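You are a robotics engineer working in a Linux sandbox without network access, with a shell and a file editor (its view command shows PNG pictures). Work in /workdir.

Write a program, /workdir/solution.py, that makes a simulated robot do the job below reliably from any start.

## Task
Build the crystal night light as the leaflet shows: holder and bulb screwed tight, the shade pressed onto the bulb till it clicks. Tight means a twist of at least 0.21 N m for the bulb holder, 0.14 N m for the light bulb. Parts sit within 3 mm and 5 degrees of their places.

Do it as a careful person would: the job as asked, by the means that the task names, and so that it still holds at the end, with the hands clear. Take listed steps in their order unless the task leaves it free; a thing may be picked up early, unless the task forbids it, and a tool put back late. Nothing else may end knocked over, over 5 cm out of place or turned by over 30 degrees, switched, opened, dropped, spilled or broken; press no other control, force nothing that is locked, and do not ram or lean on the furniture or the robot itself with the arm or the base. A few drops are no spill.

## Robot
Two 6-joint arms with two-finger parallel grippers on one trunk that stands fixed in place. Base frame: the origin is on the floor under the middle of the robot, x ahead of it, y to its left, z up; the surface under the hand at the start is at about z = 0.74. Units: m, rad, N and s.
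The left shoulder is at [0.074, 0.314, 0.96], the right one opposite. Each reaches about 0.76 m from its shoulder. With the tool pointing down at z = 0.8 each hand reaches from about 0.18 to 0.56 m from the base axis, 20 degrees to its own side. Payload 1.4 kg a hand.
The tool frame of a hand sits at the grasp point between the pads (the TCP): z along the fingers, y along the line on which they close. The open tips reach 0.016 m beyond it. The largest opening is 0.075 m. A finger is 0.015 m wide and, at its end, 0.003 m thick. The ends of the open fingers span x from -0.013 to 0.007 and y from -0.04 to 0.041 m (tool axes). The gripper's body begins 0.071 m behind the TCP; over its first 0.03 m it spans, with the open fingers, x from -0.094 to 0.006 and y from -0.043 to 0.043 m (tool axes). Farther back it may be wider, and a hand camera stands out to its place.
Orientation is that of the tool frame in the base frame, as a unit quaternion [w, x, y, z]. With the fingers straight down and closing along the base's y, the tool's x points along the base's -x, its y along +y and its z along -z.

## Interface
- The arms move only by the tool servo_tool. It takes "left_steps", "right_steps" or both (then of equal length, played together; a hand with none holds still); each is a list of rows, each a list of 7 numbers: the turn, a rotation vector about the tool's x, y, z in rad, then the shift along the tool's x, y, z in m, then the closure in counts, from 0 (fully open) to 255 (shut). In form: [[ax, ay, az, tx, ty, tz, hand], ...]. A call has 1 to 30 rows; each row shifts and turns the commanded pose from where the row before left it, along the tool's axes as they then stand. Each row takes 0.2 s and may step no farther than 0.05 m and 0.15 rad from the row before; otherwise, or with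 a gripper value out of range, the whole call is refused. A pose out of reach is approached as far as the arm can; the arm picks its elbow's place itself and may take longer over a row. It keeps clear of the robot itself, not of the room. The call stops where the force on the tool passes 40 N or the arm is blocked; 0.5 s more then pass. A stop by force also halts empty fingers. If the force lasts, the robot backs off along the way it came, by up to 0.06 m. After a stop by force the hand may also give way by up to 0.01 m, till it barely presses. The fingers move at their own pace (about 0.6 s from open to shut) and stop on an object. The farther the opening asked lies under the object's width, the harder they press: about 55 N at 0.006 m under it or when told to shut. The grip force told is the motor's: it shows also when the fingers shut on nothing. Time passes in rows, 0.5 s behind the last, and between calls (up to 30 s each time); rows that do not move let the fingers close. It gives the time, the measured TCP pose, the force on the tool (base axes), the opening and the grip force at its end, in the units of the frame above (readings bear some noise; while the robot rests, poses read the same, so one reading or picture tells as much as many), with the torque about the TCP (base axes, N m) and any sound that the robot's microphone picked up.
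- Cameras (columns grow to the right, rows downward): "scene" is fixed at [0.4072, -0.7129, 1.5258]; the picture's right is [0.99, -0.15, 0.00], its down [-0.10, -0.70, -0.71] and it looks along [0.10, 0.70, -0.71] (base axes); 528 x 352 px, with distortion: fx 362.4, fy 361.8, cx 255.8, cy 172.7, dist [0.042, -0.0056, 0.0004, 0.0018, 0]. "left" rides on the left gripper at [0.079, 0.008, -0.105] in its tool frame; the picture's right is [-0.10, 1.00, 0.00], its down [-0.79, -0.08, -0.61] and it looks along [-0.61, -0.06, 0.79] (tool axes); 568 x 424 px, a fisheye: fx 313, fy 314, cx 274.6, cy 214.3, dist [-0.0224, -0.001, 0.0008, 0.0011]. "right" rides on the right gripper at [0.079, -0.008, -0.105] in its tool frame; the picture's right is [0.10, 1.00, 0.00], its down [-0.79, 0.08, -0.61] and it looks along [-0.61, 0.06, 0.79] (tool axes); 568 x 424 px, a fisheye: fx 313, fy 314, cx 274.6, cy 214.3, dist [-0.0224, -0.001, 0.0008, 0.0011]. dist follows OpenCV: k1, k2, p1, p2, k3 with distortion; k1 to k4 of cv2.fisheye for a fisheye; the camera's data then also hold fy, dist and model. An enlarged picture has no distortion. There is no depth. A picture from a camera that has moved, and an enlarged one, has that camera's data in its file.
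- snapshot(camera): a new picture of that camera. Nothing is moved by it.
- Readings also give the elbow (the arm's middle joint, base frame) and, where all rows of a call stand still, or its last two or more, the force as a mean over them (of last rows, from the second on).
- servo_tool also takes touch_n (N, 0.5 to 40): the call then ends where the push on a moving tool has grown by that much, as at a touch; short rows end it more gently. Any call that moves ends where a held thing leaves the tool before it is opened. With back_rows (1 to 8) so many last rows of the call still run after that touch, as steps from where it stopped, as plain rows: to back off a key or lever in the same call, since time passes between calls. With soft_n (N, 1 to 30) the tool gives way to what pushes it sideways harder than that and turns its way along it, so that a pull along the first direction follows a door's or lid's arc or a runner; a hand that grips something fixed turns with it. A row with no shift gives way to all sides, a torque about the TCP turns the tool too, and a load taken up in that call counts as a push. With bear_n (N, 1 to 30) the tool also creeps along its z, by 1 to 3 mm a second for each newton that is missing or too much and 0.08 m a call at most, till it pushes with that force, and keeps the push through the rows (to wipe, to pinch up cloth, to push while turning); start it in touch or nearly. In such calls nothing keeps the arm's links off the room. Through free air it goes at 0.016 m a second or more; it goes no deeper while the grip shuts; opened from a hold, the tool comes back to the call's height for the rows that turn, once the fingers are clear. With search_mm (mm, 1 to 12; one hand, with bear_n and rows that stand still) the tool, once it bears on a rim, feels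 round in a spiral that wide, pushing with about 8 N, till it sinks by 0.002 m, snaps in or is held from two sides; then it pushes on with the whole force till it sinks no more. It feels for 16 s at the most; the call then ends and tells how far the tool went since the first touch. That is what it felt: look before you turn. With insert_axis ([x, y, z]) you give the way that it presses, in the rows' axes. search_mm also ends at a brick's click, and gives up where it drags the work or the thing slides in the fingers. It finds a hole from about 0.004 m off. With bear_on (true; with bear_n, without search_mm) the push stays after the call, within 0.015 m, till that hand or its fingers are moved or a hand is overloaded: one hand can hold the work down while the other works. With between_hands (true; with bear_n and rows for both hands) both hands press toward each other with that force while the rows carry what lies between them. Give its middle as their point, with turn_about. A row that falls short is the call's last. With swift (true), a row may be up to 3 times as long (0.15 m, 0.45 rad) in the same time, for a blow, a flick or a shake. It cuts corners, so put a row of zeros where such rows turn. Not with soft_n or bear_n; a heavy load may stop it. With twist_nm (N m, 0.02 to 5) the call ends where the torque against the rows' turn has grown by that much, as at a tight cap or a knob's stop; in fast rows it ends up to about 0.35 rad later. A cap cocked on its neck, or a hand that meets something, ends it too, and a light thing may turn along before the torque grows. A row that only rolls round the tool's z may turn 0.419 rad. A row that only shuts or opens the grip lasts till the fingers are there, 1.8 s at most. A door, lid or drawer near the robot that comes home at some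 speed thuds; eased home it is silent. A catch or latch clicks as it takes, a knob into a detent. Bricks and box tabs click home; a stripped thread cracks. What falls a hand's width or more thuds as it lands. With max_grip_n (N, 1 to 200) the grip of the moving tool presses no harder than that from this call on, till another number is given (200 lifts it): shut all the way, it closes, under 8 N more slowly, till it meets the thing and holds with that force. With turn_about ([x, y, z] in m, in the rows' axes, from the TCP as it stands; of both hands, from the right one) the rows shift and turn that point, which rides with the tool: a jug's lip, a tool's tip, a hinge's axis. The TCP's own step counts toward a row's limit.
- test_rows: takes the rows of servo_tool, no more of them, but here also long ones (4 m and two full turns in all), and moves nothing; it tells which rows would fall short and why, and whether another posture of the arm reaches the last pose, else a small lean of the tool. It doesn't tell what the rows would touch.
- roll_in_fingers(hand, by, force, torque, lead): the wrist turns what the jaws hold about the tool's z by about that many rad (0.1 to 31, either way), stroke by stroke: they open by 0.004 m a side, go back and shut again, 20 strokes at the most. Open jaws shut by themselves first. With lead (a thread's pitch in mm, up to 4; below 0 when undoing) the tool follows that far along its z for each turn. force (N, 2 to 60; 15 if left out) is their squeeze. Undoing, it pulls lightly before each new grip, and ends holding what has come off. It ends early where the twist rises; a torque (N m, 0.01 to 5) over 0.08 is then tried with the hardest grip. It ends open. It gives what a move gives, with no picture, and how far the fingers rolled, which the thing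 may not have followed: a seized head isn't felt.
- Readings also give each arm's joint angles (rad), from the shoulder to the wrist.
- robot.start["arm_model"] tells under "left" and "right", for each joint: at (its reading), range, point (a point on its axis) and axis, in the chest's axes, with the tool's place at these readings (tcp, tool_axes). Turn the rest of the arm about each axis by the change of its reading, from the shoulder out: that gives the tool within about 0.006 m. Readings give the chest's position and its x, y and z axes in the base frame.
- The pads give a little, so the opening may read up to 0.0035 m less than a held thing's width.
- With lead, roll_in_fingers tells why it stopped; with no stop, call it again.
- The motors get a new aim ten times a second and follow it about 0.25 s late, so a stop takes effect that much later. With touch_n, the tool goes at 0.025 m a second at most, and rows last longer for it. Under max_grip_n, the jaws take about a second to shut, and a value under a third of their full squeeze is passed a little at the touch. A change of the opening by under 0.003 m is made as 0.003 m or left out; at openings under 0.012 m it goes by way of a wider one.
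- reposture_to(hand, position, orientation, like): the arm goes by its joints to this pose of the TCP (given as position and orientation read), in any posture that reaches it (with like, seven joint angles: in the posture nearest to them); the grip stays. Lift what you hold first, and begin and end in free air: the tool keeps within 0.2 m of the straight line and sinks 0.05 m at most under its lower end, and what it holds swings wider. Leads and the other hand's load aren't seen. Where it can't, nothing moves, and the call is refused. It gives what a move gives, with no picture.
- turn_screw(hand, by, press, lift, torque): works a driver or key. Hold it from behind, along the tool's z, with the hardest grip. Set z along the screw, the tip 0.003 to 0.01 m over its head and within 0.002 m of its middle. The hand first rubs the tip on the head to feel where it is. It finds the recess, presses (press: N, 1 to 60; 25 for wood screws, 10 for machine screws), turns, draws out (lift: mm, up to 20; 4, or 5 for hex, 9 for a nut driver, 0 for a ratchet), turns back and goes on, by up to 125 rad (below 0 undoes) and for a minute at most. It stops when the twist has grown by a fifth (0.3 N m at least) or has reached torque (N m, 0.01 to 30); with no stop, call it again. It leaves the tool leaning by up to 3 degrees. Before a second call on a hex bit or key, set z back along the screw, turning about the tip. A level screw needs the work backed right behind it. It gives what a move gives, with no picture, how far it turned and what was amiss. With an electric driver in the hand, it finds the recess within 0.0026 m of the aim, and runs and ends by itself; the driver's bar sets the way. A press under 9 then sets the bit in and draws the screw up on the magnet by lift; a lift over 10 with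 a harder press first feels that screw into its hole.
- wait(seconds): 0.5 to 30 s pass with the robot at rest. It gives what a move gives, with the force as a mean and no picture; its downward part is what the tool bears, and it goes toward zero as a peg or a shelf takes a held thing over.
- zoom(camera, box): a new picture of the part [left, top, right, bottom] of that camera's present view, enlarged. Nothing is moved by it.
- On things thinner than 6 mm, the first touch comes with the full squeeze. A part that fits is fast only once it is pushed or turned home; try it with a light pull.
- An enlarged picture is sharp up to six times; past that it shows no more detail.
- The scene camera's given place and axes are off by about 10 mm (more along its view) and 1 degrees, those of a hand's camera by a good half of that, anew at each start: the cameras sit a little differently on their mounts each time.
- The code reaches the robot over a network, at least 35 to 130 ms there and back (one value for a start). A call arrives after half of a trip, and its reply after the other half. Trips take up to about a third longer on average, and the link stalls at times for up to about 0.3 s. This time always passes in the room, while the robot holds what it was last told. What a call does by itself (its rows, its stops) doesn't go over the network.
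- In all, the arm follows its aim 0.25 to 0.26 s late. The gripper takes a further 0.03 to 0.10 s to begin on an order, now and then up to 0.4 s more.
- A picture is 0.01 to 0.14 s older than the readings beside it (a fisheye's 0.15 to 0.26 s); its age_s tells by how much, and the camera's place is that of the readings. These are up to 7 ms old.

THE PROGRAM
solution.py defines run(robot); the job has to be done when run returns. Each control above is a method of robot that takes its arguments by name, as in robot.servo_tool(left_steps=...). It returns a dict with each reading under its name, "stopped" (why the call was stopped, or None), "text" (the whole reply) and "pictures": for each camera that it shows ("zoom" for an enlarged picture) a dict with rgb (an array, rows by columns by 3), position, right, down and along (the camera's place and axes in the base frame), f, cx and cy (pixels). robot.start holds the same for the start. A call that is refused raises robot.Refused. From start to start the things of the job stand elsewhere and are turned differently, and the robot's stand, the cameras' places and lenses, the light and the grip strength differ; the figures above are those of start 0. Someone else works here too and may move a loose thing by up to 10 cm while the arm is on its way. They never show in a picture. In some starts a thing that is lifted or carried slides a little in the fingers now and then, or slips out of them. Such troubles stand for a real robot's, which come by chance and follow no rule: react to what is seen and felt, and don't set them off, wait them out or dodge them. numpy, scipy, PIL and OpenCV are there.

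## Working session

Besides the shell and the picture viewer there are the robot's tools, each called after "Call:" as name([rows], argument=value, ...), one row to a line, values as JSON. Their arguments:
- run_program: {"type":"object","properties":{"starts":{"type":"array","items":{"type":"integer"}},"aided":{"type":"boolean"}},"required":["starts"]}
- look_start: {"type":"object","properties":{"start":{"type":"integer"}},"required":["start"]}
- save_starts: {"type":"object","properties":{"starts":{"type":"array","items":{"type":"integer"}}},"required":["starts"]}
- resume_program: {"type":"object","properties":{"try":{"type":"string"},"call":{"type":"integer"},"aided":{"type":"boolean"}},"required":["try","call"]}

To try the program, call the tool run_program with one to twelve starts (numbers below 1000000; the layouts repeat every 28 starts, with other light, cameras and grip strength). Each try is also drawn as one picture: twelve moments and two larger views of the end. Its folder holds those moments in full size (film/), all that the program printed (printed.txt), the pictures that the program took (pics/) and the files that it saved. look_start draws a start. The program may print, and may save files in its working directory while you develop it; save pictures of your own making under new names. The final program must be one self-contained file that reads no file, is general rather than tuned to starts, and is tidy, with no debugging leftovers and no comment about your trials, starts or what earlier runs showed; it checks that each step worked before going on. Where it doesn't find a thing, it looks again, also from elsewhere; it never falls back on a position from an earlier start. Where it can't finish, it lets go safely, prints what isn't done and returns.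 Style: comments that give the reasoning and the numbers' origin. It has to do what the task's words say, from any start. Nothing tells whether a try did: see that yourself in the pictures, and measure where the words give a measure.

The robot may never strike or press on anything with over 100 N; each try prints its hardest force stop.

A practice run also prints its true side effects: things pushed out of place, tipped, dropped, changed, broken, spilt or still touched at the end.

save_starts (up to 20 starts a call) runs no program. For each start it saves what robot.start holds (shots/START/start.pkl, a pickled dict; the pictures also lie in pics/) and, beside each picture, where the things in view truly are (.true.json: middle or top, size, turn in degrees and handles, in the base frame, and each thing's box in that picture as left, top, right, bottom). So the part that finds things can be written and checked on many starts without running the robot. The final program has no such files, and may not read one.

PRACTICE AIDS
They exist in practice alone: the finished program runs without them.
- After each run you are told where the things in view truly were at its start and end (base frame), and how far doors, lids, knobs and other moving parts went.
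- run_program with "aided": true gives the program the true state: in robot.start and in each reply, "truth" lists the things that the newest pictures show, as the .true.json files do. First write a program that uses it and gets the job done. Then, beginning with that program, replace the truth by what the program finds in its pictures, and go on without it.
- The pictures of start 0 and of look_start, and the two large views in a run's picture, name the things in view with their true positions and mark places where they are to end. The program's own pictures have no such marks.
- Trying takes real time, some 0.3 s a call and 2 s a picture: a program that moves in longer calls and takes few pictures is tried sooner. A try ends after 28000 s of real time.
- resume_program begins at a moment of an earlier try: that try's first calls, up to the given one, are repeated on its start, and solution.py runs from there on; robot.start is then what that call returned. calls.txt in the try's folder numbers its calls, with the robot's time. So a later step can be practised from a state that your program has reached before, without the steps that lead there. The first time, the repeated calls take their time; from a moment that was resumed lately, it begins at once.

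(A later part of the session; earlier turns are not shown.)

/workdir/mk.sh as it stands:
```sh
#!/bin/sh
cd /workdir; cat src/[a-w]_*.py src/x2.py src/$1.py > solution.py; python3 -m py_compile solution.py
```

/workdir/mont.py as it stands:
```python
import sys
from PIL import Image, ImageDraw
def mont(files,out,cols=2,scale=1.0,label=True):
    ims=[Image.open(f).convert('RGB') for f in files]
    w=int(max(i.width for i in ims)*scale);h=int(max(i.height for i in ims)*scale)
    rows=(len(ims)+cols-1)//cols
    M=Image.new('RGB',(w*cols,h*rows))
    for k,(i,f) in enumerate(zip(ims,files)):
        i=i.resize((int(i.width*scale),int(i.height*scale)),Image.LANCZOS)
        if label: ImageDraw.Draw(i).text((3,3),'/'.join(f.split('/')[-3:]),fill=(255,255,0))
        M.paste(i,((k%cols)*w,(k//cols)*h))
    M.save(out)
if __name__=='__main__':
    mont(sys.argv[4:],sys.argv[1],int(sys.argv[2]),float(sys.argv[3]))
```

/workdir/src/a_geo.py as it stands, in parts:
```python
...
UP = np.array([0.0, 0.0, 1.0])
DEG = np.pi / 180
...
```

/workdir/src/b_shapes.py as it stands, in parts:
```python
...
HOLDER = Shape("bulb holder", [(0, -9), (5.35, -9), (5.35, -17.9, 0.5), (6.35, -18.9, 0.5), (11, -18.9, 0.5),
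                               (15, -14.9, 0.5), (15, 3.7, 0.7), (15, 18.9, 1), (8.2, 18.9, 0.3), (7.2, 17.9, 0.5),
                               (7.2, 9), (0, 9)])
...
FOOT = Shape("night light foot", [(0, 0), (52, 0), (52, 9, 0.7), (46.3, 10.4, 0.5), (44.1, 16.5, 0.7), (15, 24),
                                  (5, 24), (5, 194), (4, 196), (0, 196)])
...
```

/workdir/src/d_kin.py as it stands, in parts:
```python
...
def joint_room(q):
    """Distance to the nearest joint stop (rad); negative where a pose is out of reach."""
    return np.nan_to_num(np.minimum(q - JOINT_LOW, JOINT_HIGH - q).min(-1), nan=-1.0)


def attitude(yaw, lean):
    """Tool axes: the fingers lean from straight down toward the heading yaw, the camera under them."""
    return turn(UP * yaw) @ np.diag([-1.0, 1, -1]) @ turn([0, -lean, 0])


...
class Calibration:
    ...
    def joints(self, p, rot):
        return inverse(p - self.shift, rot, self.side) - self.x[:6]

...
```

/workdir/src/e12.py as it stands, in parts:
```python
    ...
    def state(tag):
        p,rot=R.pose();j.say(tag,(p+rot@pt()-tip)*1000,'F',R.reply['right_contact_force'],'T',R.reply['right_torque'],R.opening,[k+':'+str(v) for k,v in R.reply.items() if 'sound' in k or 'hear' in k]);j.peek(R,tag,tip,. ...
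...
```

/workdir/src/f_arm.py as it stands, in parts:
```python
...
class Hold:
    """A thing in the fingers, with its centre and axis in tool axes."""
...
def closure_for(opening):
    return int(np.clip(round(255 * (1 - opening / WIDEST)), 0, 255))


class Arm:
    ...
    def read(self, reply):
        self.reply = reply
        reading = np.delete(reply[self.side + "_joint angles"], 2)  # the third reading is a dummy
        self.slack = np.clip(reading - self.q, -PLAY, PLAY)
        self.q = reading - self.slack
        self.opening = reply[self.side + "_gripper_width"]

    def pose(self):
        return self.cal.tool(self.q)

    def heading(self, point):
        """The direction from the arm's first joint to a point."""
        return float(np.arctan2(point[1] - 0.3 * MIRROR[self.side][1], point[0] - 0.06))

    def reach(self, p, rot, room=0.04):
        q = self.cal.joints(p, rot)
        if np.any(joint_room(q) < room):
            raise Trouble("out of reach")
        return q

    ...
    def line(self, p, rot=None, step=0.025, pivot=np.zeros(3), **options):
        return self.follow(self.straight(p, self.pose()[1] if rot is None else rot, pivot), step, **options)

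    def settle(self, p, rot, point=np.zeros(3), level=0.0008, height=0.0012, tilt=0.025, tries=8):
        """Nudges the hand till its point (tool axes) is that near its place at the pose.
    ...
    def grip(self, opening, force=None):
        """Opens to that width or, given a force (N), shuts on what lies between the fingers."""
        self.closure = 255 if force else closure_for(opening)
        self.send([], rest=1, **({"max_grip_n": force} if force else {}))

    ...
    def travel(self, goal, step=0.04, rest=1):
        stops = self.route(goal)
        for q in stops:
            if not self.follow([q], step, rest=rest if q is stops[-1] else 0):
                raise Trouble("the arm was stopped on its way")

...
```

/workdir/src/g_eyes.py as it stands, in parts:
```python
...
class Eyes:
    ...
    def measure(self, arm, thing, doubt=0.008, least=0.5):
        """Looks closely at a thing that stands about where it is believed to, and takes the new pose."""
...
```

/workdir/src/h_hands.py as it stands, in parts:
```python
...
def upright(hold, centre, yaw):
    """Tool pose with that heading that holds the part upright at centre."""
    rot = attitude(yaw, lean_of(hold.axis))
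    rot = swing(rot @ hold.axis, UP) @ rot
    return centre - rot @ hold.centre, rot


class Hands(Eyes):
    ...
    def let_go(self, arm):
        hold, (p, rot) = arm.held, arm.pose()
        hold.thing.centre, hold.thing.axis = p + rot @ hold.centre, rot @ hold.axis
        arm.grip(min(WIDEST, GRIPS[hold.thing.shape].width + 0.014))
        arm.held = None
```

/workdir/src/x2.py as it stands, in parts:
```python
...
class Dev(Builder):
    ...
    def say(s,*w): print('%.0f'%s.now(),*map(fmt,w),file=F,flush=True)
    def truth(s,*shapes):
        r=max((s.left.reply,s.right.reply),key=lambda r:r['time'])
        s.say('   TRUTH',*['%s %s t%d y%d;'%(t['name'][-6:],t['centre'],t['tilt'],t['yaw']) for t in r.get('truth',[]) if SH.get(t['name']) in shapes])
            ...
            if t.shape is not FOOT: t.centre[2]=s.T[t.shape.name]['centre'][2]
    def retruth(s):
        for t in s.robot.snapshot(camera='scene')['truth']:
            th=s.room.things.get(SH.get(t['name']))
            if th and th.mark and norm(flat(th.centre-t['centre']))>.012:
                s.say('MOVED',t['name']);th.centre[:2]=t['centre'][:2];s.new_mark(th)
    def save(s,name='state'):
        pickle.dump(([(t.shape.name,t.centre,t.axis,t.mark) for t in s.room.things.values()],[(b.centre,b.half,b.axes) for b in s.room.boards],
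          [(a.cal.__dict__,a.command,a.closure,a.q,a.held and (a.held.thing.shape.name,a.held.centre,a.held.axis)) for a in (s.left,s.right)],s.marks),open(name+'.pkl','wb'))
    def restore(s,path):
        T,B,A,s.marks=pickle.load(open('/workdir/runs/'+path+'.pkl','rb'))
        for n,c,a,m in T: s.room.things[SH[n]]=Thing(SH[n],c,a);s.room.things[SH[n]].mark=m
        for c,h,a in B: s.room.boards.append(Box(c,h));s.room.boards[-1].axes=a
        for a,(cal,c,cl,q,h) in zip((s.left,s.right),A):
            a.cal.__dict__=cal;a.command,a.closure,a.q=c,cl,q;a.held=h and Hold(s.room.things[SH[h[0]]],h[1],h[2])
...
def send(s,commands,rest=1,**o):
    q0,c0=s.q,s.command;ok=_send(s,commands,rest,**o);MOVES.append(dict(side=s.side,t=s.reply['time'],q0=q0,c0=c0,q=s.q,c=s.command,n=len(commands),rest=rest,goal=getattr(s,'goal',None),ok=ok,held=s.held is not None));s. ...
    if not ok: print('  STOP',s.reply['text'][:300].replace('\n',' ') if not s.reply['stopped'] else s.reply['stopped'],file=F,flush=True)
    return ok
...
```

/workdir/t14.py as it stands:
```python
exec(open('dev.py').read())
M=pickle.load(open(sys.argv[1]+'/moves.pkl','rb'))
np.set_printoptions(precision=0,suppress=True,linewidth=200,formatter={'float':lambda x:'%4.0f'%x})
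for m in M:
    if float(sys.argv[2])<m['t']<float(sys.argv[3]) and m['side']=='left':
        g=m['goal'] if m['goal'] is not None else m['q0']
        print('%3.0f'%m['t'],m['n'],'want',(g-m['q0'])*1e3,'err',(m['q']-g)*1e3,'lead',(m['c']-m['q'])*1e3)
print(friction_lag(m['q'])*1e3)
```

```bash
cd /workdir && cut -c1-170 runs/020_start19/log.txt | sed 's/  */ /g' | grep -v "#[0-9]* \(z\|press\|stroke\|open\)$"
```

```text
304 === 64 0.1641 95
309 #0 holder 0.87/1.00 measure [ 3.88 1.68 -1.22] 1.107
311 #1 holder 0.89/1.00 measure [0.87 0.67 0. ] 0.1296
312 #2 holder 0.90/1.00 measure [-1.33 -1. 0.12] 0.3058
318 at grasp 0.9831 5 [-1.1 -0.19 -0.81]
320 gripped 0.0296 14.6 [0.47 0.06 3.36] [0.99 0. 3.74]
321 #3 holder 0.84/0.94 hold [ 0.2 -0.07 0.46] 0.2083 [ 0.67 -0.07 3.82] 93.57 -0.02647
321 yaws -60 60
326 #4 holder 0.85/0.94 hold [-0. 0.02 -0.03] 0.06889 [ 0.67 -0.05 3.8 ] 93.51 0.01665
326 #5 sleeve 0.94/0.71 sleeve [ 5.83 -2.01 -2.18]
329 #6 holder 0.85/0.94 hold [ 0.01 -0. -0.02] 0.01222 [ 0.68 -0.06 3.78] 93.53 0.01693
329 #7 sleeve 0.82/0.86 sleeve [-0.09 1.04 0.3 ]
333 z [0.28 0.1 4.8 ] F [-2.8, -0.5, 0.2] T [0.0, 0.04, 0.02] 0.0296 []
333 TRUTH t foot [0.42, 0.024, 0.838] t0 y45; holder [0.421, 0.024, 0.959] t0 y-76;
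334 z [ 0.18 0.09 -1.97] F [-1.8, 0.4, 1.1] T [0.01, 0.02, -0.02] 0.0296 []
334 TRUTH t foot [0.42, 0.024, 0.838] t0 y45; holder [0.42, 0.024, 0.953] t1 y-76;
336 press [-1.27 0.48 -6.85] F [-1.3, -1.3, 3.2] T [-0.09, 0.0, 0.05] 0.0296 []
336 TRUTH t foot [0.42, 0.024, 0.838] t0 y45; holder [0.42, 0.024, 0.948] t0 y-75;
342 stroke [-1.27 5. -7.62] F [-0.3, -0.5, 0.4] T [0.0, 0.11, 0.0] 0.0296 []
342 TRUTH t foot [0.42, 0.027, 0.838] t0 y41; holder [0.42, 0.027, 0.947] t0 y165;
347 TRUTH t foot [0.42, 0.027, 0.838] t0 y41; holder [0.42, 0.027, 0.947] t0 y169;
359 stroke [-1.46 14.52 -6.8 ] F [-0.6, 0.9, 0.3] T [0.04, 0.03, 0.07] 0.0293 []
359 TRUTH t foot [0.422, 0.039, 0.838] t1 y25; holder [0.422, 0.038, 0.947] t1 y53;
364 TRUTH t foot [0.422, 0.04, 0.838] t0 y25; holder [0.422, 0.04, 0.947] t0 y56;
375 stroke [-1.34 17.35 -3.1 ] F [-0.5, 0.6, 0.9] T [0.15, -0.03, 0.05] 0.029 []
375 TRUTH t foot [0.429, 0.043, 0.841] t3 y14; holder [0.432, 0.037, 0.949] t3 y-58;
380 TRUTH t foot [0.426, 0.048, 0.838] t0 y15; holder [0.426, 0.048, 0.947] t0 y-35;
393 stroke [ 1.28 0.59 -8.49] F [-0.5, -2.6, 2.3] T [-0.01, 0.0, 0.02] 0 []
393 TRUTH t foot [0.426, 0.048, 0.838] t0 y14; holder [0.426, 0.048, 0.947] t0 y-34;
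398 TRUTH t foot [0.426, 0.048, 0.838] t0 y14; holder [0.426, 0.048, 0.947] t0 y-36;
```

```bash
cd /workdir && sed -i "s/and m\['side'\]=='left'/and m['side']==(sys.argv[4] if len(sys.argv)>4 else 'left')/; s/'want',/'q',m['q']*1e3,'want',/" t14.py && python3 t14.py runs/020_start19 335 384 right; python3 mont.py v/a.png 5 0.45 runs/020_start19/d0{05,10,11,12,13,14,15,16,17,18}.jpg
```

```text
336 4 q [ 364  825 1835 -1425  173  415] want [   0    4    5   21    3  -17] err [   2    3    0  -17   -3    9] lead [   7   22   16   37   16  -21]
342 28 q [1055  750 1917 -1252 2926 -233] want [ 685  -70   82  134 2763 -685] err [   6   -5    0   39  -10   37] lead [   2   28  -16  -62   23  -49]
343 0 q [1055  750 1917 -1263 2938 -245] want [   0    0    0    0    0    0] err [   0    0   -0  -11   12  -12] lead [   2   28  -16  -52   11  -37]
347 16 q [ 364  826 1834 -1406  182  397] want [-693   74  -82 -147 -2762  651] err [   2    2   -1    4    6   -9] lead [ -10   22  -15  -27  -19   21]
348 2 q [ 363  832 1832 -1444  170  432] want [   0    0    0    0    0    0] err [  -1    6   -2  -38  -11   35] lead [ -12   16  -13   -0  -15    1]
350 2 q [ 361  835 1832 -1448  172  435] want [   0    0    0    0    0    0] err [  -2    3    0   -4    1    3] lead [ -12   13  -13    4   16   -2]
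351 2 q [ 361  835 1832 -1453  180  439] want [   0    0    0    0    0    0] err [   0    0    0   -5    9    4] lead [ -12   13  -13    9   16   -6]
353 0 q [ 361  835 1832 -1453  180  442] want [   0    0    0    0    0    0] err [   0    0    0    0    0    3] lead [ -12   13  -13    9   16   -9]
359 27 q [1063  760 1914 -1280 2892 -229] want [ 688  -69   85  152 2755 -712] err [  14   -5   -3   21  -43   41] lead [  -6   29  -13  -45   56  -53]
360 0 q [1063  762 1914 -1298 2914 -254] want [   0    0    0    0    0    0] err [   0    2    0  -18   22  -25] lead [  -6   27  -13  -27   34  -28]
364 16 q [ 364  835 1832 -1442  186  432] want [-701   60  -79 -110 -2739  660] err [   2   13   -3  -34   11   26] lead [ -10   11  -13   11  -24  -14]
365 2 q [ 359  837 1830 -1486  170  462] want [   0    0    0    0    0    0] err [  -5    2   -2  -44  -16   30] lead [  -9    9  -11    9  -14   -9]
366 2 q [ 359  834 1832 -1472  174  448] want [   0    0    0    0    0    0] err [   0   -3    2   14    4  -14] lead [   8   12  -13   27   16   -9]
367 2 q [ 362  834 1832 -1450  180  444] want [   0    0    0    0    0    0] err [   3    0   -0   22    6   -4] lead [   8   12  -13   22   17  -12]
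369 0 q [ 362  834 1832 -1437  204  437] want [   0    0    0    0    0    0] err [   0    0    0   13   24   -7] lead [   8   12  -13    9   -7   -5]
375 27 q [1065  757 1912 -1293 2888 -219] want [ 687  -71   85  138 2731 -707] err [  16   -6   -5    6  -47   51] lead [  -8   29  -11  -29   60  -63]
376 0 q [1065  760 1912 -1306 2899 -238] want [   0    0    0    0    0    0] err [   0    3   -0  -13   11  -19] lead [  -8   27  -11  -17   49  -44]
380 16 q [ 366  825 1832 -1434  188  434] want [-703   51  -77  -92 -2724  644] err [   4   14   -3  -36   13   28] lead [ -12   10  -13   13  -26  -16]
381 2 q [ 359  826 1828 -1486  173  475] want [   0    0    0    0    0    0] err [  -7    1   -4  -52  -16   41] lead [ -11    9   -9   18  -19  -20]
383 3 q [ 359  826 1828 -1453  170  444] want [   0    0    0    0    0    0] err [   0    0    0   33   -2  -31] lead [   8    9   -9   24  -17  -23]
384 2 q [ 360  825 1830 -1441  172  436] want [   0    0    0    0    0    0] err [   1   -1    2   12    1   -8] lead [  10   10  -11   20   15  -15]
[   8   24   16   23   13   12]
```

View /workdir/v/a.png

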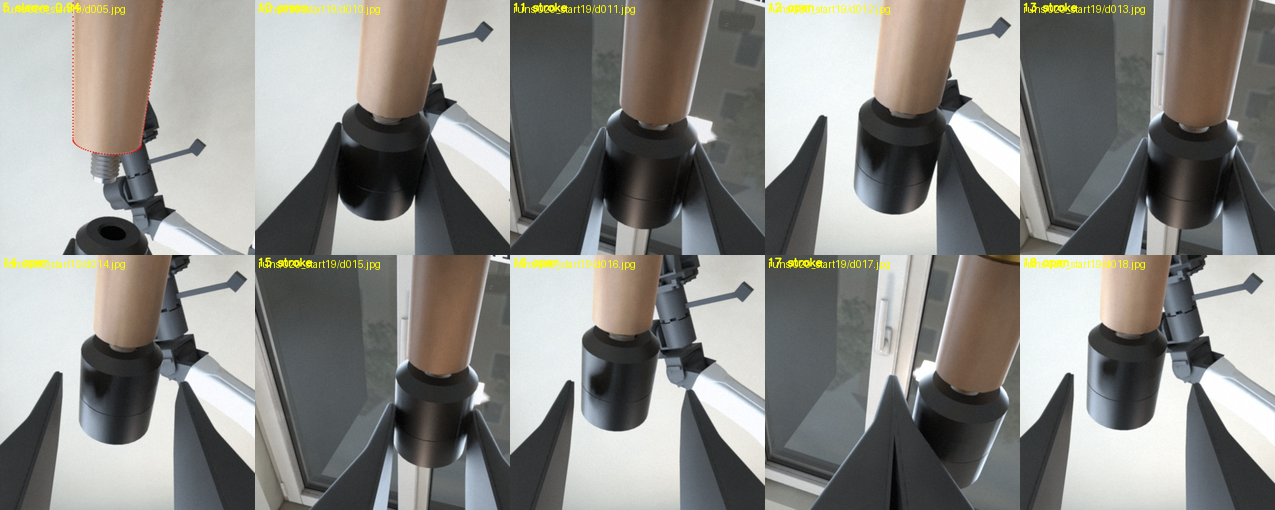

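```bash
cd /workdir
grep -n "33[5-7]\.[0-9] s" runs/020_start19/calls.txt | tr '\n' ';'
python3 - <<'E'
p='/workdir/src/x2.py';s=open(p).read()
s=s.replace("ok=ok,held=s.held is not None)","ok=ok,held=s.held is not None,F=s.reply[s.side+'_contact_force'],T=s.reply[s.side+'_torque'])")
s=s.replace("    def retruth(s):","""    def extra(s,arm):
        return [k+':'+str(v)[:200] for k,v in arm.reply.items() if not k.startswith(('left_','right_','chest')) and k not in ('text','time','truth','pictures') and v not in (None,{})]
    def retruth(s):""")
open(p,'w').write(s)
E
cat > src/e13.py <<'E'
def experiment(j):
    j.restore('020_start19/s1');R=j.right;shape=HOLDER;t=j.room.things[shape];h=R.held
    p,rot=R.pose();c=p+rot@h.centre;y0=R.heading(c)
    j.let_go(R);t.axis=UP;R.line(p-.05*rot[:,2],rest=2);j.measure(R,t);j.truth(shape,FOOT)
    h=Hold(t,np.array([0,0,.008]),attitude(0,35*DEG).T@UP)
    ys=[y for y in y0+np.arange(-100,101,5)*DEG if joint_room(R.cal.joints(*upright(h,t.centre+.01*UP,y)))>.08];j.say('yaws',(ys[0]-y0)/DEG,(ys[-1]-y0)/DEG)
    hi,lo=min(ys[-1],y0+60*DEG),max(ys[0],y0-60*DEG)
    R.closure=closure_for(.05);R.travel(R.reach(*upright(h,t.centre+.035*UP,hi)),rest=2);j.measure(R,t);R.line(*upright(h,t.centre,hi),.015)
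    for k in range(16):
        j.measure(R,t,.006);c=t.centre;R.settle(*upright(h,c,hi),h.centre,.001,.002,.025,5);R.grip(0,12)
        ok=R.line(*upright(h,c-.002*UP,lo),.03,h.centre,swing_step=.1,twist_nm=.12);p,rot=R.pose()
        j.say('stroke',k,ok,(p+rot@h.centre-c)*1000,np.arctan2(-rot[1,0],-rot[0,0])/DEG-lo/DEG,'F',R.reply['right_contact_force'],'T',R.reply['right_torque'],j.extra(R));j.truth(shape,FOOT)
        if not ok: j.save('tight%d'%k)
        R.grip(.05);R.line(*upright(h,c,hi),.04,h.centre,rest=2)
        if not ok and k>5: break
    j.say([x for x in R.reply['truth'] if 'holder' in x['name']]);j.save()
E
./mk.sh e13
```

```text
302:302 335.8 s servo_tool;303:303 335.9 s zoom;
```

```bash
cd /workdir && ls && wc -l src/*.py && cat mk.sh
```

```text
__pycache__
an1.py
an2.py
an3.py
an4.py
an5.py
an6.py
dev.py
kin.py
kin0.py
mk.sh
mont.py
pics
reach.py
runs
shots
solution.py
src
start0
t1.py
t10.py
t11.py
t12.py
t13.py
t14.py
t15.py
t2.py
t3.py
t4.py
t5.py
t6.py
t7.py
t8.py
t9.py
v
   67 src/a_geo.py
  133 src/b_shapes.py
  184 src/c_view.py
  160 src/d_kin.py
    9 src/e1.py
   15 src/e10.py
    5 src/e11.py
   21 src/e12.py
   16 src/e13.py
   14 src/e2.py
   28 src/e3.py
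   22 src/e4.py
   31 src/e5.py
   17 src/e6.py
   25 src/e7.py
    9 src/e8.py
   16 src/e9.py
   83 src/e_room.py
  242 src/f_arm.py
  106 src/g_eyes.py
  105 src/h_hands.py
   87 src/i_build.py
   30 src/x0.py
   84 src/x1.py
   90 src/x2.py
 1599 total
#!/bin/sh
cd /workdir; cat src/[a-w]_*.py src/x2.py src/$1.py > solution.py; python3 -m py_compile solution.py
```

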